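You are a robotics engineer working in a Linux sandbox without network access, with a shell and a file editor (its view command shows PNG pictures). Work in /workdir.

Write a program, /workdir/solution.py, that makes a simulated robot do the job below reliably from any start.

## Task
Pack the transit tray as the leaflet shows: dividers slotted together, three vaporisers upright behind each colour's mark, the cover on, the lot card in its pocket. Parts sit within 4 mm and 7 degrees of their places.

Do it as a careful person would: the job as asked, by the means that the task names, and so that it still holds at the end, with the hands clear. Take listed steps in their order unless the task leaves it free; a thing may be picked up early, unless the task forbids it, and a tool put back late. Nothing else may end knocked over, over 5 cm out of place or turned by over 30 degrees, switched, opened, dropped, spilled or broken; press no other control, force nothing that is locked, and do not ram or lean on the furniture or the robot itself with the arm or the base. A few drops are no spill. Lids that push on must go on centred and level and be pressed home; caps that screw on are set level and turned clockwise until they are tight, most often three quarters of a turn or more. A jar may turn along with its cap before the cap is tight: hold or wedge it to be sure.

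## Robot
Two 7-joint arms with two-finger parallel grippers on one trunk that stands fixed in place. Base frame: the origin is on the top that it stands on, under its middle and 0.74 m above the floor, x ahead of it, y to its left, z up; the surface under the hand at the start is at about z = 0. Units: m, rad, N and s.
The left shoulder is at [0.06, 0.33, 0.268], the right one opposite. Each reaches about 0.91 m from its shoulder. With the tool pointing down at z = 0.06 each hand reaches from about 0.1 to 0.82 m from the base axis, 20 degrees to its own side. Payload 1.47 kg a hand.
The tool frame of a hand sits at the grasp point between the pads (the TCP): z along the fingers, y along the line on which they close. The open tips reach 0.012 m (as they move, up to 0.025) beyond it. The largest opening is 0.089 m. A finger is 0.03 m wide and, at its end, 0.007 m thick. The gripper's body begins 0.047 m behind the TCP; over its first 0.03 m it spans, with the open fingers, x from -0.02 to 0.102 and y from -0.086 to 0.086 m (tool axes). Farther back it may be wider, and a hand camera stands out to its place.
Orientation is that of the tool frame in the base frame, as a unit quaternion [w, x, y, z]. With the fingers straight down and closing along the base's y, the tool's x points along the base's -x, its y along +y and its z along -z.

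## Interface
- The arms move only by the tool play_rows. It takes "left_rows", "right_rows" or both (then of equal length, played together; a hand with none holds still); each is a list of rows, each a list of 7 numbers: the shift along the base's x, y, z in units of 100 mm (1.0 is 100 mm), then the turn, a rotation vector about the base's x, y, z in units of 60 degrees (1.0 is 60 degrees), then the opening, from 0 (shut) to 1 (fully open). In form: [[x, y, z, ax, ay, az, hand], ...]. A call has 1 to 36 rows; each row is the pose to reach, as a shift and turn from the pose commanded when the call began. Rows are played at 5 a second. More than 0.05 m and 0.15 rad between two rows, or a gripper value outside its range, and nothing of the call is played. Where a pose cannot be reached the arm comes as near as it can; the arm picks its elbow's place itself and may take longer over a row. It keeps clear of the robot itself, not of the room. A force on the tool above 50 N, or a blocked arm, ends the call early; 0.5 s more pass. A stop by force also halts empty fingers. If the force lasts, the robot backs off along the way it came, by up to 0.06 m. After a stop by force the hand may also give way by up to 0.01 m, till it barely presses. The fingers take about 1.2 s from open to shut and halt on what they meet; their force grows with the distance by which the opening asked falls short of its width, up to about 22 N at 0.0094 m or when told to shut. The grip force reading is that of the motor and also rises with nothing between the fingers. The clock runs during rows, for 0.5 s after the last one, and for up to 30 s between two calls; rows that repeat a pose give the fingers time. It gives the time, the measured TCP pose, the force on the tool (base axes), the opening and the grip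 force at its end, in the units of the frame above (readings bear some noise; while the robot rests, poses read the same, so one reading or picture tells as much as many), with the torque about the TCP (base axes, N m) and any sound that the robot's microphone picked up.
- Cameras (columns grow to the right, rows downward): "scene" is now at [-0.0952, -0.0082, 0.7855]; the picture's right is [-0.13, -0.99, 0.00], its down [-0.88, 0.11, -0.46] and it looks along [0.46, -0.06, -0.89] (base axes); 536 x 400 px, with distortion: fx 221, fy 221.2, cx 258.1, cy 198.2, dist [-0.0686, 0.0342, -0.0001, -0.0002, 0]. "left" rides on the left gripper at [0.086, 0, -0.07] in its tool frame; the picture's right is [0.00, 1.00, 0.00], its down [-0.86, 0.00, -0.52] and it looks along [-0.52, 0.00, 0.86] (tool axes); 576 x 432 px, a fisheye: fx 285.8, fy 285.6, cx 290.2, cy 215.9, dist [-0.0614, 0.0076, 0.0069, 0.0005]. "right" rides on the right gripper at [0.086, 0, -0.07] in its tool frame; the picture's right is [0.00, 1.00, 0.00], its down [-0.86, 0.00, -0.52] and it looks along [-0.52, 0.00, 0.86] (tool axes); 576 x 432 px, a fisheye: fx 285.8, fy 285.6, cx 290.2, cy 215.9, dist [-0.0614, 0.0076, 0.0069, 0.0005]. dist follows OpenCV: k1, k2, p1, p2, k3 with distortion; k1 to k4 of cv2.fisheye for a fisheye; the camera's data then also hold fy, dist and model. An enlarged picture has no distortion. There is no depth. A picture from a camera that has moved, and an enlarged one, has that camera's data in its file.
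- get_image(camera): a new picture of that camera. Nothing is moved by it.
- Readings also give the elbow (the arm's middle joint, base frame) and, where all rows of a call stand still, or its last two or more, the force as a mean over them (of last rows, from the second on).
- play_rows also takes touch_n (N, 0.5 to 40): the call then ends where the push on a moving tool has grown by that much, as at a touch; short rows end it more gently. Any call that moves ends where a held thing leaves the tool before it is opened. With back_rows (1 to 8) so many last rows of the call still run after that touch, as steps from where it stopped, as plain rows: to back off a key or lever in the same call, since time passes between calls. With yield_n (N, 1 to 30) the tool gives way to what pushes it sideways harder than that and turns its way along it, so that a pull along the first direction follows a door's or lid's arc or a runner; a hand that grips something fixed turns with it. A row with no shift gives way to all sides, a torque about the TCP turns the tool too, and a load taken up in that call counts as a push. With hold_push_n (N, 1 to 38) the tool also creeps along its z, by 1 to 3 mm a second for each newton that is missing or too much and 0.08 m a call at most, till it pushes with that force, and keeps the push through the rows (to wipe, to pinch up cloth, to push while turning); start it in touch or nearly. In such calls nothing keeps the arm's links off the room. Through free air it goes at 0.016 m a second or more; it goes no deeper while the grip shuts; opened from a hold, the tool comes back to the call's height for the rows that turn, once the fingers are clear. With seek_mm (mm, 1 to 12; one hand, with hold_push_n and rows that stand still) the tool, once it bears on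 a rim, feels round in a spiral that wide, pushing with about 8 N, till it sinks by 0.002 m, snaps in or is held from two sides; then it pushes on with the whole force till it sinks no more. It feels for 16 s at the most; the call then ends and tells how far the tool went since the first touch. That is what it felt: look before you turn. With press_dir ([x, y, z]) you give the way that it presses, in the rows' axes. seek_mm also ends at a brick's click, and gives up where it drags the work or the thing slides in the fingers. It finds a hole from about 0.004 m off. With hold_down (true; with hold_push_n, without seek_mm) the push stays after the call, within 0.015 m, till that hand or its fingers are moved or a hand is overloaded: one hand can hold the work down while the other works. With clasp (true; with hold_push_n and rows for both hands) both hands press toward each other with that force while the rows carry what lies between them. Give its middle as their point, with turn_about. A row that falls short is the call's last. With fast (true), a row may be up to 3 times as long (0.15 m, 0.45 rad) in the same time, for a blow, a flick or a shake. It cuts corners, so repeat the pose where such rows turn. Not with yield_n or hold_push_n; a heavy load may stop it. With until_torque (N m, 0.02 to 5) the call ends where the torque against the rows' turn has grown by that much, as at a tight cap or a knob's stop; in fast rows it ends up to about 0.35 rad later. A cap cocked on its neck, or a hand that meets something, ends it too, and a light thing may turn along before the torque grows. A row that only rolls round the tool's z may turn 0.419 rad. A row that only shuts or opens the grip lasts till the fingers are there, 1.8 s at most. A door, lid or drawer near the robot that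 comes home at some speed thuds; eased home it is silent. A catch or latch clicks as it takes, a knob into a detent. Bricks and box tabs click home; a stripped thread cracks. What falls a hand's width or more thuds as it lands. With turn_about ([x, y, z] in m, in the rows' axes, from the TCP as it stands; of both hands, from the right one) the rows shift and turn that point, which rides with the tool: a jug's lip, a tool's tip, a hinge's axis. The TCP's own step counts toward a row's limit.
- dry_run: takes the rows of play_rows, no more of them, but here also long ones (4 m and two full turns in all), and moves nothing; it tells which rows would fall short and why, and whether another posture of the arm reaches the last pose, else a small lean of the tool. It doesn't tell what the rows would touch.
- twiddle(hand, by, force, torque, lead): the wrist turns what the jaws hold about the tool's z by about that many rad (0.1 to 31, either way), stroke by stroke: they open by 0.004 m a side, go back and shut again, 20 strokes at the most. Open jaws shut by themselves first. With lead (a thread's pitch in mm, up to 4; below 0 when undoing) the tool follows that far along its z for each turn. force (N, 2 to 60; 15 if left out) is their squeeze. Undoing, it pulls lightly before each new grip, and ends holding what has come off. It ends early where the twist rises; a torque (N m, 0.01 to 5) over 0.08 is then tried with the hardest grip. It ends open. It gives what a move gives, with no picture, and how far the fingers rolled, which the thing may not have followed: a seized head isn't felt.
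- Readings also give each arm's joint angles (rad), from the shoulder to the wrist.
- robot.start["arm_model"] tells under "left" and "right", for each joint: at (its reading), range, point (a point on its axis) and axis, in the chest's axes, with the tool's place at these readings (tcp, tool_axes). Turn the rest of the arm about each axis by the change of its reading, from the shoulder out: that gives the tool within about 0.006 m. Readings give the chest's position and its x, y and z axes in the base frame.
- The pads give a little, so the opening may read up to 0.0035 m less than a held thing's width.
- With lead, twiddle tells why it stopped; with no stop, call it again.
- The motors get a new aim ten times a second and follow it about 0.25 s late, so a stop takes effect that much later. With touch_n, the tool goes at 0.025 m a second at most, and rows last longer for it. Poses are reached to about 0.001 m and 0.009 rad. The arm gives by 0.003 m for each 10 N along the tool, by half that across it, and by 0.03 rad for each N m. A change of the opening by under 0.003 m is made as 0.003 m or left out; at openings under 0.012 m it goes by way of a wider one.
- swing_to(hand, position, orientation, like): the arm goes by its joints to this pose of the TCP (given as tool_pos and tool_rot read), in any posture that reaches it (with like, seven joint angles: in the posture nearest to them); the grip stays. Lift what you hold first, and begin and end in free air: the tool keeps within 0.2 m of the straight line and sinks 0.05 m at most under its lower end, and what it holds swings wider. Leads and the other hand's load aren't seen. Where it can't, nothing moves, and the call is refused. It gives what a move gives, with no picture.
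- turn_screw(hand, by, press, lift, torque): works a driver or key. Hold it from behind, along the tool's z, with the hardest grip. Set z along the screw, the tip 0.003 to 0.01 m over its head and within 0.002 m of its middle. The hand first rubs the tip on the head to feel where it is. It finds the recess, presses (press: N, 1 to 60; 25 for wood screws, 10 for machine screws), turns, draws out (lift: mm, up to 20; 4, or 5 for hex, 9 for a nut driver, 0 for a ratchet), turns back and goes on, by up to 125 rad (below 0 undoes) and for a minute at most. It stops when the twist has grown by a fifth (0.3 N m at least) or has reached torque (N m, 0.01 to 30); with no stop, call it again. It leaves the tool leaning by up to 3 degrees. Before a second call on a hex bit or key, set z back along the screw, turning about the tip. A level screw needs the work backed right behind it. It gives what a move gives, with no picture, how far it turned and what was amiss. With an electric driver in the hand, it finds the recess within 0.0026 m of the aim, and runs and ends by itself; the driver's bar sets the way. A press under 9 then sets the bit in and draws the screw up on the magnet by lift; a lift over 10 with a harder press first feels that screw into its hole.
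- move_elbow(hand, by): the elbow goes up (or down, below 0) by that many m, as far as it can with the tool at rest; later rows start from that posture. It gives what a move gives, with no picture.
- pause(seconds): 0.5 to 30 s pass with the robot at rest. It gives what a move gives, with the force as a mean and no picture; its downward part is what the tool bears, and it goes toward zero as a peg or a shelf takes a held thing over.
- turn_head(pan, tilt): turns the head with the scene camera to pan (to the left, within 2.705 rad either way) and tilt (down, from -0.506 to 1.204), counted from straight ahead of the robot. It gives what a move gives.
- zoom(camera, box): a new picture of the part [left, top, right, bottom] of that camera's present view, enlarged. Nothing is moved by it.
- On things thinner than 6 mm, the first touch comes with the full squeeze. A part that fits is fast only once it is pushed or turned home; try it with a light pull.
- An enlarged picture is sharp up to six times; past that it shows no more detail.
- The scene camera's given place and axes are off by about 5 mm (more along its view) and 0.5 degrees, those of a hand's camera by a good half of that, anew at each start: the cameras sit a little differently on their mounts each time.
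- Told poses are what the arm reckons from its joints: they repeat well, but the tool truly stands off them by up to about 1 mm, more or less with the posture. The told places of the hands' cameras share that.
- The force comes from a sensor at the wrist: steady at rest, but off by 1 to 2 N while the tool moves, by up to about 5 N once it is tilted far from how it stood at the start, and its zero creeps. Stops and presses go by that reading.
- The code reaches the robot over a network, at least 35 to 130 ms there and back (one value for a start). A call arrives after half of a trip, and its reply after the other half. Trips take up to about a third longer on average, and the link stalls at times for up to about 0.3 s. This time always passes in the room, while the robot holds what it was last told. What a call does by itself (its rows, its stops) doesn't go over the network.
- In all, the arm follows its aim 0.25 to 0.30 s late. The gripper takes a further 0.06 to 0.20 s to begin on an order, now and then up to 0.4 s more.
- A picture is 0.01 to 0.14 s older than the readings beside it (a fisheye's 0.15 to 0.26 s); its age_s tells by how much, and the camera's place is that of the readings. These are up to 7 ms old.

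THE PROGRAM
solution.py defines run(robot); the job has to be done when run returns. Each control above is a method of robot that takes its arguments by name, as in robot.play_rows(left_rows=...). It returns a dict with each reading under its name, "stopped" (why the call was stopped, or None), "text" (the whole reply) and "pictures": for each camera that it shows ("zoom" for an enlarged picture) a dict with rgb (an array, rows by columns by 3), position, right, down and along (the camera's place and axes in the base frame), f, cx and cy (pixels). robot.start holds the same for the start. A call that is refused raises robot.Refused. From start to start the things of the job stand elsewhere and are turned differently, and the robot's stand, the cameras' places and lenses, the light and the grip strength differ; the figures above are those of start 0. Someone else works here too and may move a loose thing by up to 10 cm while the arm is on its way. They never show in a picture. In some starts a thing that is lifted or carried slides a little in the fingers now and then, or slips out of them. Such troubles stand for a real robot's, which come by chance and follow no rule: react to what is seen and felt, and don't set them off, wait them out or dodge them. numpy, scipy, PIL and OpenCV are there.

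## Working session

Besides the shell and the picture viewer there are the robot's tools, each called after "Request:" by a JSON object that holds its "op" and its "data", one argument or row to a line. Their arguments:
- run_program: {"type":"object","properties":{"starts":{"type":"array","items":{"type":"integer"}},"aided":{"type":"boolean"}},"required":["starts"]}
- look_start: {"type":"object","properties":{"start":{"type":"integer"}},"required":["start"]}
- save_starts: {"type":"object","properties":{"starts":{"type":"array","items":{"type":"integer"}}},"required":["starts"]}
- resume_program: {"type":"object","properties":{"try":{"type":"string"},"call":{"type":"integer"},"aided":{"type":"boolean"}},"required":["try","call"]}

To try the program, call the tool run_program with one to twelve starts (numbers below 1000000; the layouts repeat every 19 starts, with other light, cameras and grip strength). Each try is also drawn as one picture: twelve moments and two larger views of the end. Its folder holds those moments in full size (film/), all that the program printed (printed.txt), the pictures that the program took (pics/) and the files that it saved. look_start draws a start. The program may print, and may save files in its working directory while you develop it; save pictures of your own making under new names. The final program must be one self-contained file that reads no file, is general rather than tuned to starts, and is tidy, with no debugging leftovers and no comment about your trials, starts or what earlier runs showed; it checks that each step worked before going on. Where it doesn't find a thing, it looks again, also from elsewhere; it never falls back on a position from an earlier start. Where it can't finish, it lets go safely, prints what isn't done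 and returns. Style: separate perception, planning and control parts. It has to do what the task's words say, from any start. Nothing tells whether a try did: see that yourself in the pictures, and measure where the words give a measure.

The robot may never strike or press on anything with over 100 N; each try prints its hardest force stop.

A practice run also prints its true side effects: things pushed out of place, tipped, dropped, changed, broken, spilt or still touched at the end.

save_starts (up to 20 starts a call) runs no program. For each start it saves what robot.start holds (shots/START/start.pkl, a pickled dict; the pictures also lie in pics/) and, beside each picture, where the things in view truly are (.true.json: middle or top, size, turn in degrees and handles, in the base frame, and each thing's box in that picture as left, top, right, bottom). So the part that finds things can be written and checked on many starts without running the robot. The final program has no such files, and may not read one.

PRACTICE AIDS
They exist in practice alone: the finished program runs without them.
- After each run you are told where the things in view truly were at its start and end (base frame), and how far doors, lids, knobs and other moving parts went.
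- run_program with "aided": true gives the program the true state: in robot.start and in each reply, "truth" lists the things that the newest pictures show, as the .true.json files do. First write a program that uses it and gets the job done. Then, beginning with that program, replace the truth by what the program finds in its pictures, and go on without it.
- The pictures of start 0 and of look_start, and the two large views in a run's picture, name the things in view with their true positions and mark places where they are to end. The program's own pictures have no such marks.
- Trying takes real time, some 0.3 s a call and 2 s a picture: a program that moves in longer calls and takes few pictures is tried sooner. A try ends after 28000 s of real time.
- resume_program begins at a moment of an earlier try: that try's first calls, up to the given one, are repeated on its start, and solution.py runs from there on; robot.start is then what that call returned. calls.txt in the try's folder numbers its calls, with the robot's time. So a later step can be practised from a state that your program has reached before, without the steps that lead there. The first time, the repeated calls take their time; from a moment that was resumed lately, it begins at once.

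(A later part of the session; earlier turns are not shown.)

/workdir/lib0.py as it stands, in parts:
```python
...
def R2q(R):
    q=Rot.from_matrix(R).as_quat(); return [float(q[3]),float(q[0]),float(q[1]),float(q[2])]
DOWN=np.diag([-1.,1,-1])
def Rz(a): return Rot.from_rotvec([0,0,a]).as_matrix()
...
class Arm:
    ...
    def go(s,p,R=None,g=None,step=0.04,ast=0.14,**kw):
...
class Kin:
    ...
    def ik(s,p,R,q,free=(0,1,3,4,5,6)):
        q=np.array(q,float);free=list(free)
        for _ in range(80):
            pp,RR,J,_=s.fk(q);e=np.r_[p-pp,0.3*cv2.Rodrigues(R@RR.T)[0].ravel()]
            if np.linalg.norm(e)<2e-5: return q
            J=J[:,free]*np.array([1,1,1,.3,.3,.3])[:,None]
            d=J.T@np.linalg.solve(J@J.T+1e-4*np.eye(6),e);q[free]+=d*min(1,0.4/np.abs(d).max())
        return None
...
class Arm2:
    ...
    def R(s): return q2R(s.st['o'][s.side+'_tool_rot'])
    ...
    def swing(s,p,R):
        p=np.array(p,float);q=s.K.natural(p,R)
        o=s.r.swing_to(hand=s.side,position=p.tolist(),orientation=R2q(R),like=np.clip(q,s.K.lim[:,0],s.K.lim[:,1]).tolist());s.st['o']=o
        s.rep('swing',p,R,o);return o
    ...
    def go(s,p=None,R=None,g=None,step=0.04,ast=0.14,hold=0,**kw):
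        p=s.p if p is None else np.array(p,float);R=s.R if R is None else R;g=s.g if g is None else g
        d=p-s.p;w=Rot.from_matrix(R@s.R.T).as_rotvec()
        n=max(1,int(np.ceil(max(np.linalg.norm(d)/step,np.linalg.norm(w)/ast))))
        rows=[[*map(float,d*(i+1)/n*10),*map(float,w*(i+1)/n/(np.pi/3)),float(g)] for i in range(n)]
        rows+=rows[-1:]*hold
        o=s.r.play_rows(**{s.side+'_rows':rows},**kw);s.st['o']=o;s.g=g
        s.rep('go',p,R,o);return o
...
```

```bash
cd /workdir && cat lib0.py > solution.py
cat >> solution.py <<'E'
def run(robot):
    np.set_printoptions(precision=2,suppress=True,linewidth=200)
    st={'o':robot.start};L=Arm2(robot,'left',st);R=Arm2(robot,'right',st)
    out=open('out.txt','w')
    def P(*a): print(*a,file=out,flush=True)
    R.rep=L.rep=lambda *a:None
    L.go([L.p[0],L.p[1],0.36]);L.swing([0.26,0.68,0.36],Rz(np.pi)@DOWN)
    def rep(t,p,Q):
        o=st['o'];P(t,'t',o['time_s'],'err',(R.p-p)*1e3,Rot.from_matrix(R.R@Q.T).as_rotvec()*1e3,'q',R.q,'F',o['right_force'],o['stopped'])
    def rows(d,n,g=0.2,**kw):
        st['o']=robot.play_rows(right_rows=[[*(np.array(d)*10*(i+1)/n).tolist(),0,0,0,g] for i in range(n)],**kw)
    Q=Rz(np.pi/2)@DOWN
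    for p in([0.36,-0.42,0.27],[0.42,-0.30,0.27]):
        p=np.array(p);R.swing(p,Q);rep('swing',p,Q)
        for d,n in(([0,0,-0.05],2),([0,0,-0.03],2),([0,0,-0.01],2),([0,0,-0.01],2),([0.0005,0,-0.005],2),([0,0.0005,-0.005],2),([0,0,-0.005],2),([0,0,0.02],2),([0,0,-0.02],4)):
            rows(d,n);p=p+d;rep(str(d),p,Q)
        rows([0,0,0.12],3)
    def flipped(p,Q,s=1):
        h=np.arctan2(p[1]+0.33,p[0]-0.06)
        q=R.K.ik(np.array(p),Q,[h+0.5*s,-0.4,-0.4*s,2.4,2.9*s,-1.2,0],free=(0,1,2,3,5,6));q[6]=(q[6]+np.pi)%(2*np.pi)-np.pi;return q
    for p,yaw,dz in(([0.245,-0.29,0.26],74,0.19),([0.201,-0.3425,0.26],74,0.136),([0.245,-0.29,0.26],-106,0.19),([0.245,-0.29,0.26],164,0.17),([0.43,-0.23,0.26],105,0.17),([0.36,-0.05,0.26],90,0.1)):
        p=np.array(p);Q=Rz(np.radians(yaw))@DOWN;q=flipped(p,Q);P('like',q)
        try: st['o']=robot.swing_to(hand='right',position=p.tolist(),orientation=R2q(Q),like=q.tolist())
        except robot.Refused as e: P('refused',e);continue
        rep('flip',p,Q)
        robot.get_image(camera='scene')
        o=robot.dry_run(right_rows=[[0,0,-dz*10*(i+1)/6,0,0,0,0.2] for i in range(6)]);P(o['text'][:400])
        for k in range(2):
            rows([0,0,-dz/2],3);p=p-[0,0,dz/2];rep('down',p,Q)
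        robot.get_image(camera='scene')
        rows([0,0,dz],5);p=p+[0,0,dz];rep('up',p,Q)
    for p,yaw,dz in(([0.245,-0.29,0.26],74,0.19),([0.201,-0.3425,0.26],74,0.136)):
        p=np.array(p);Q=Rz(np.radians(yaw))@DOWN
        try: R.swing(p,Q)
        except robot.Refused as e: P('refused',e);continue
        rep('nat',p,Q)
        o=robot.dry_run(right_rows=[[0,0,-dz*10*(i+1)/10,0,0,0,0.2] for i in range(10)]);P(o['text'][:900])
E
```

```text
(no output)
```

Request:
{"op": "run_program", "data": {
  "starts": [15]
}}

```text
start 15: the program ran to its end; ended at 81 s after 70 calls; force stops 0; side effects: none; picture: runs/007_start15/film.png
truly, at the start (base frame, m): transit tray middle [0.244, -0.296, 0.019], turned -106.0 degrees; long divider middle [0.37, -0.246, 0.027], turned -75.0 degrees; long divider middle [0.393, -0.24, 0.027], turned -75.0 degrees; short divider middle [0.416, -0.234, 0.027], turned -75.0 degrees; short divider middle [0.439, -0.227, 0.027], turned -75.0 degrees; short divider middle [0.462, -0.221, 0.027], turned -75.0 degrees; lot card middle [0.485, -0.215, 0.03], turned -75.0 degrees; pink vaporiser middle [0.452, 0.043, 0.055], turned -131.0 degrees; pink vaporiser middle [0.376, -0.036, 0.055], turned -84.0 degrees; pink vaporiser middle [0.138, 0.024, 0.055], turned -127.0 degrees; orange vaporiser middle [0.479, -0.084, 0.055], turned -66.0 degrees; orange vaporiser middle [0.216, -0.117, 0.055], turned -77.0 degrees; orange vaporiser middle [0.226, -0.026, 0.055], turned -88.0 degrees; white vaporiser middle [0.281, -0.042, 0.055], turned -100.0 degrees; white vaporiser middle [0.362, -0.11, 0.055], turned -69.0 degrees; white vaporiser middle [0.414, -0.115, 0.055], turned -83.0 degrees
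truly, at the end (base frame, m): transit tray middle [0.244, -0.296, 0.019], turned -106.0 degrees; long divider middle [0.37, -0.246, 0.027], turned -75.0 degrees; long divider middle [0.393, -0.24, 0.027], turned -75.0 degrees; short divider middle [0.416, -0.234, 0.027], turned -75.0 degrees; short divider middle [0.439, -0.227, 0.027], turned -75.0 degrees; short divider middle [0.462, -0.221, 0.027], turned -75.0 degrees; lot card middle [0.485, -0.215, 0.03], turned -75.0 degrees; pink vaporiser middle [0.452, 0.043, 0.055], turned -131.0 degrees; pink vaporiser middle [0.376, -0.036, 0.055], turned -84.0 degrees; pink vaporiser middle [0.138, 0.024, 0.055], turned -127.0 degrees; orange vaporiser middle [0.479, -0.084, 0.055], turned -66.0 degrees; orange vaporiser middle [0.216, -0.117, 0.055], turned -77.0 degrees; orange vaporiser middle [0.226, -0.026, 0.055], turned -88.0 degrees; white vaporiser middle [0.281, -0.042, 0.055], turned -100.0 degrees; white vaporiser middle [0.362, -0.11, 0.055], turned -69.0 degrees; white vaporiser middle [0.414, -0.115, 0.055], turned -83.0 degrees
```

```bash
cd /workdir && cat runs/007_start15/out.txt
```

```text
swing t 5.4 err [-0.3  0.1  0.1] [1.41 4.24 2.83] q [-0.3  -0.56  0.    2.43  0.    1.28  1.27] F [0.3, 0.2, 0.4] None
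[0, 0, -0.05] t 6.9 err [-0.6  0.  -0.3] [-1.41 -1.41  2.83] q [-0.3  -0.54  0.01  2.56  0.    1.12  1.27] F [0.4, -0.1, -0.4] None
[0, 0, -0.03] t 7.9 err [ 0.  -0.4 -0.2] [0.   0.   2.83] q [-0.3  -0.5   0.01  2.62  0.    1.02  1.27] F [0.3, 0.3, 0.0] None
[0, 0, -0.01] t 8.9 err [ 0.2 -0.3  0.1] [-0.   -2.83  2.83] q [-0.3  -0.49  0.01  2.64  0.    0.99  1.27] F [0.2, 0.2, 0.1] None
[0, 0, -0.01] t 9.9 err [-0.1 -0.3 -0.5] [0.   0.   2.83] q [-0.3  -0.47  0.01  2.67  0.    0.95  1.27] F [0.1, 0.1, 0.0] None
[0.0005, 0, -0.005] t 10.8 err [-0.1  0.3  0. ] [-1.41 -1.41  2.83] q [-0.3  -0.46  0.01  2.67  0.01  0.93  1.27] F [0.0, 0.3, -0.1] None
[0, 0.0005, -0.005] t 11.8 err [0.  0.4 0. ] [-0.   -2.83  2.83] q [-0.3  -0.45  0.01  2.68  0.01  0.91  1.28] F [0.7, 0.0, -0.3] None
[0, 0, -0.005] t 12.8 err [ 0.3  0.2 -0.3] [0.   0.   2.83] q [-0.3  -0.44  0.01  2.69  0.01  0.9   1.28] F [0.3, 0.0, -0.2] None
[0, 0, 0.02] t 13.8 err [ 0.   0.1 -0.3] [-1.41 -1.41  2.83] q [-0.3  -0.48  0.01  2.66  0.01  0.96  1.28] F [0.4, -0.2, 0.2] None
[0, 0, -0.02] t 15.2 err [-0.2  0.4 -0.3] [0.   0.   2.83] q [-0.3  -0.45  0.01  2.69  0.01  0.89  1.28] F [0.5, 0.0, 0.2] None
swing t 18.4 err [-0.4 -0.9  0. ] [-1.41 -1.41  0.  ] q [ 0.06 -0.39  0.02  2.31  0.01  1.23  1.65] F [0.0, -0.2, 0.0] None
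[0, 0, -0.05] t 20.1 err [0.  0.4 0.1] [-1.41 -1.41  2.83] q [ 0.06 -0.36  0.02  2.42  0.01  1.07  1.65] F [0.5, 0.1, -0.2] None
[0, 0, -0.03] t 21.1 err [ 0.6 -0.1 -0. ] [-2.83  0.    2.83] q [ 0.06 -0.32  0.03  2.48  0.01  0.98  1.65] F [0.6, -0.1, -0.1] None
[0, 0, -0.01] t 22.1 err [-0.1 -0.1  0.1] [-1.41 -1.41  0.  ] q [ 0.06 -0.31  0.03  2.5   0.01  0.95  1.65] F [0.8, 0.1, 0.2] None
[0, 0, -0.01] t 23.0 err [0.3 0.2 0.2] [-1.41 -1.41  2.83] q [ 0.05 -0.29  0.03  2.52  0.01  0.92  1.65] F [0.0, 0.3, -0.1] None
[0.0005, 0, -0.005] t 24.0 err [0.  0.2 0.4] [-1.41 -1.41  2.83] q [ 0.05 -0.28  0.03  2.52  0.01  0.9   1.65] F [0.3, 0.0, 0.2] None
[0, 0.0005, -0.005] t 25.0 err [ 0.  -0.4  0.4] [-1.41 -1.41  2.83] q [ 0.05 -0.27  0.03  2.53  0.01  0.88  1.65] F [0.1, 0.0, 0.2] None
[0, 0, -0.005] t 26.0 err [ 0.  -0.4  0.7] [-1.41 -1.41  2.83] q [ 0.05 -0.27  0.03  2.54  0.01  0.87  1.65] F [0.1, -0.1, -0.2] None
[0, 0, 0.02] t 27.0 err [-0.3 -0.2  0.4] [-1.41 -4.24  0.  ] q [ 0.05 -0.3   0.03  2.51  0.01  0.93  1.65] F [0.5, 0.2, -0.2] None
[0, 0, -0.02] t 28.3 err [ 0.2 -0.2  0.3] [-2.83  0.    2.83] q [ 0.05 -0.26  0.03  2.54  0.01  0.87  1.65] F [0.4, 0.1, 0.4] None
like [ 0.94 -0.55 -0.45  2.4   2.9  -1.25 -0.67]
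flip t 34.2 err [-0.3  0.6  0.4] [ 5.6  -0.79 -0.14] q [ 0.93 -0.55 -0.45  2.4   2.9  -1.25 -0.67] F [0.6, 0.0, 0.0] None
every row is in reach
down t 35.5 err [-0.1 -0.3  0. ] [ 1.6   1.2  -1.74] q [ 0.94 -0.44 -0.54  2.6   2.87 -0.94 -0.69] F [0.3, 0.2, 0.0] None
down t 36.6 err [0.4 0.1 0.2] [-1.2   1.6  -0.14] q [ 1.01 -0.16 -0.71  2.7   2.95 -0.57 -0.82] F [0.6, 0.3, 0.2] None
up t 38.3 err [-0.3  0.   0.4] [ 1.2  -1.6  -0.14] q [ 0.94 -0.55 -0.45  2.4   2.9  -1.25 -0.67] F [0.6, 0.2, 0.0] None
like [ 0.63 -0.73 -0.36  2.53  2.9  -1.32 -0.87]
flip t 39.4 err [-0.6 -0.1  0. ] [ 2.8  -0.39 -0.14] q [ 0.64 -0.73 -0.36  2.53  2.9  -1.32 -0.86] F [0.2, 0.3, -0.6] None
every row is in reach
down t 40.6 err [ 0.2 -0.2  0.1] [ 0.39  2.8  -0.14] q [ 0.64 -0.68 -0.41  2.69  2.85 -1.11 -0.85] F [0.3, 0.3, 0.0] None
down t 41.8 err [-0.1  0.   0.2] [ 0.39  2.8  -0.14] q [ 0.65 -0.55 -0.49  2.82  2.81 -0.85 -0.84] F [0.4, -0.3, 0.2] None
up t 43.5 err [0.1 0.  0.5] [ 0.    0.   -0.14] q [ 0.65 -0.73 -0.36  2.52  2.89 -1.32 -0.85] F [0.1, -0.2, -0.3] None
like [ 0.94 -0.55 -0.45  2.4   2.9  -1.25  2.47]
flip t 47.9 err [0.3 0.4 0.4] [0.39 2.8  2.66] q [ 0.91 -0.54 -0.44  2.4   2.91 -1.25  2.45] F [0.1, 0.1, 0.0] None
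every row is in reach
down t 49.2 err [ 0.  -0.2 -0.1] [-0.81  4.4   2.66] q [ 0.92 -0.43 -0.53  2.6   2.88 -0.94  2.44] F [0.4, 0.2, -0.1] None
down t 50.4 err [ 0.5  0.3 -0.1] [-2.01  5.99  2.66] q [ 0.96 -0.15 -0.67  2.7   2.97 -0.57  2.29] F [0.5, 0.2, 0.1] None
up t 52.0 err [ 0.2 -0.7 -0.1] [1.6  1.2  3.86] q [ 0.92 -0.54 -0.45  2.4   2.91 -1.25  2.45] F [0.1, -0.2, -0.3] None
like [ 0.94 -0.55 -0.45  2.4   2.9  -1.25 -2.24]
flip t 58.0 err [-0.3  0.   0.2] [-1.98  0.28  2.25] q [ 0.98 -0.56 -0.47  2.4   2.88 -1.26 -2.21] F [0.2, 0.1, -0.2] None
every row is in reach
down t 59.3 err [0.3 0.1 0.2] [-3.96  0.56  2.25] q [ 0.97 -0.46 -0.54  2.58  2.86 -0.98 -2.23] F [0.2, 0.1, -0.1] None
down t 60.5 err [ 0.  -0.8  0.2] [-3.96  0.56  2.25] q [ 1.03 -0.25 -0.69  2.69  2.88 -0.66 -2.3 ] F [0.4, 0.0, 0.0] None
up t 62.2 err [ 0.  -0.2  0.2] [-2.26 -1.7   2.25] q [ 0.97 -0.56 -0.47  2.4   2.88 -1.26 -2.22] F [0.5, 0.3, -0.4] None
like [ 2.67 -0.29 -2.23  1.71  2.9  -1.26 -1.33]
flip t 64.8 err [ 0.1 -0.3  0.2] [ 2.44  3.17 -0.81] q [ 2.56 -0.34 -2.06  1.71  2.83 -1.28 -1.26] F [0.1, -0.3, -0.4] None
every row is in reach
down t 66.0 err [-0.1  0.4 -0.6] [ 0.    0.   -0.81] q [ 2.54 -0.48 -1.99  1.89  2.65 -1.09 -1.09] F [0.3, 0.0, -0.4] None
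down t 67.2 err [ 0.1 -0.1  0.3] [-1.59  1.22 -0.81] q [ 2.65 -0.59 -2.12  2.    2.5  -0.92 -0.96] F [0.3, 0.0, -0.1] None
up t 68.8 err [-0.4 -0.1  0.7] [ 0.37 -2.8  -0.81] q [ 2.46 -0.42 -1.88  1.73  2.73 -1.3  -1.16] F [0.5, -0.1, -0.4] None
like [ 3.36 -0.36 -2.43  1.58  2.9  -1.29 -0.6 ]
flip t 70.5 err [-0.1  0.2  0.4] [ 1.41 -1.41 -1.41] q [ 3.06 -0.56 -1.89  1.61  2.61 -1.37 -0.34] F [0.0, 0.1, 0.4] None
every row is in reach
down t 71.8 err [ 0.2  0.  -0.4] [ 2.83 -0.   -1.41] q [ 3.03 -0.63 -1.85  1.73  2.51 -1.28 -0.25] F [0.1, -0.2, 0.0] None
down t 73.0 err [ 0.1 -0.1 -0.3] [ 2.83 -0.    0.  ] q [ 3.05 -0.68 -1.9   1.82  2.44 -1.18 -0.19] F [0.5, 0.0, -0.4] None
up t 74.6 err [ 0.1 -0.1  0.3] [ 2.83 -0.    0.  ] q [ 3.02 -0.62 -1.78  1.62  2.53 -1.41 -0.27] F [0.3, -0.4, -0.5] None
nat t 79.5 err [ 0.1 -0.1  0.3] [-1.99 -4.    2.66] q [ 0.23 -1.08 -0.01  2.72 -0.01  1.5   2.07] F [0.2, -0.1, -0.5] None
every row is in reach
nat t 80.7 err [0.1 0.2 0.1] [ 2.41 -3.19  2.66] q [-0.12 -1.3   0.01  2.78  0.01  1.67  1.74] F [0.0, -0.1, -0.6] None
every row is in reach
```

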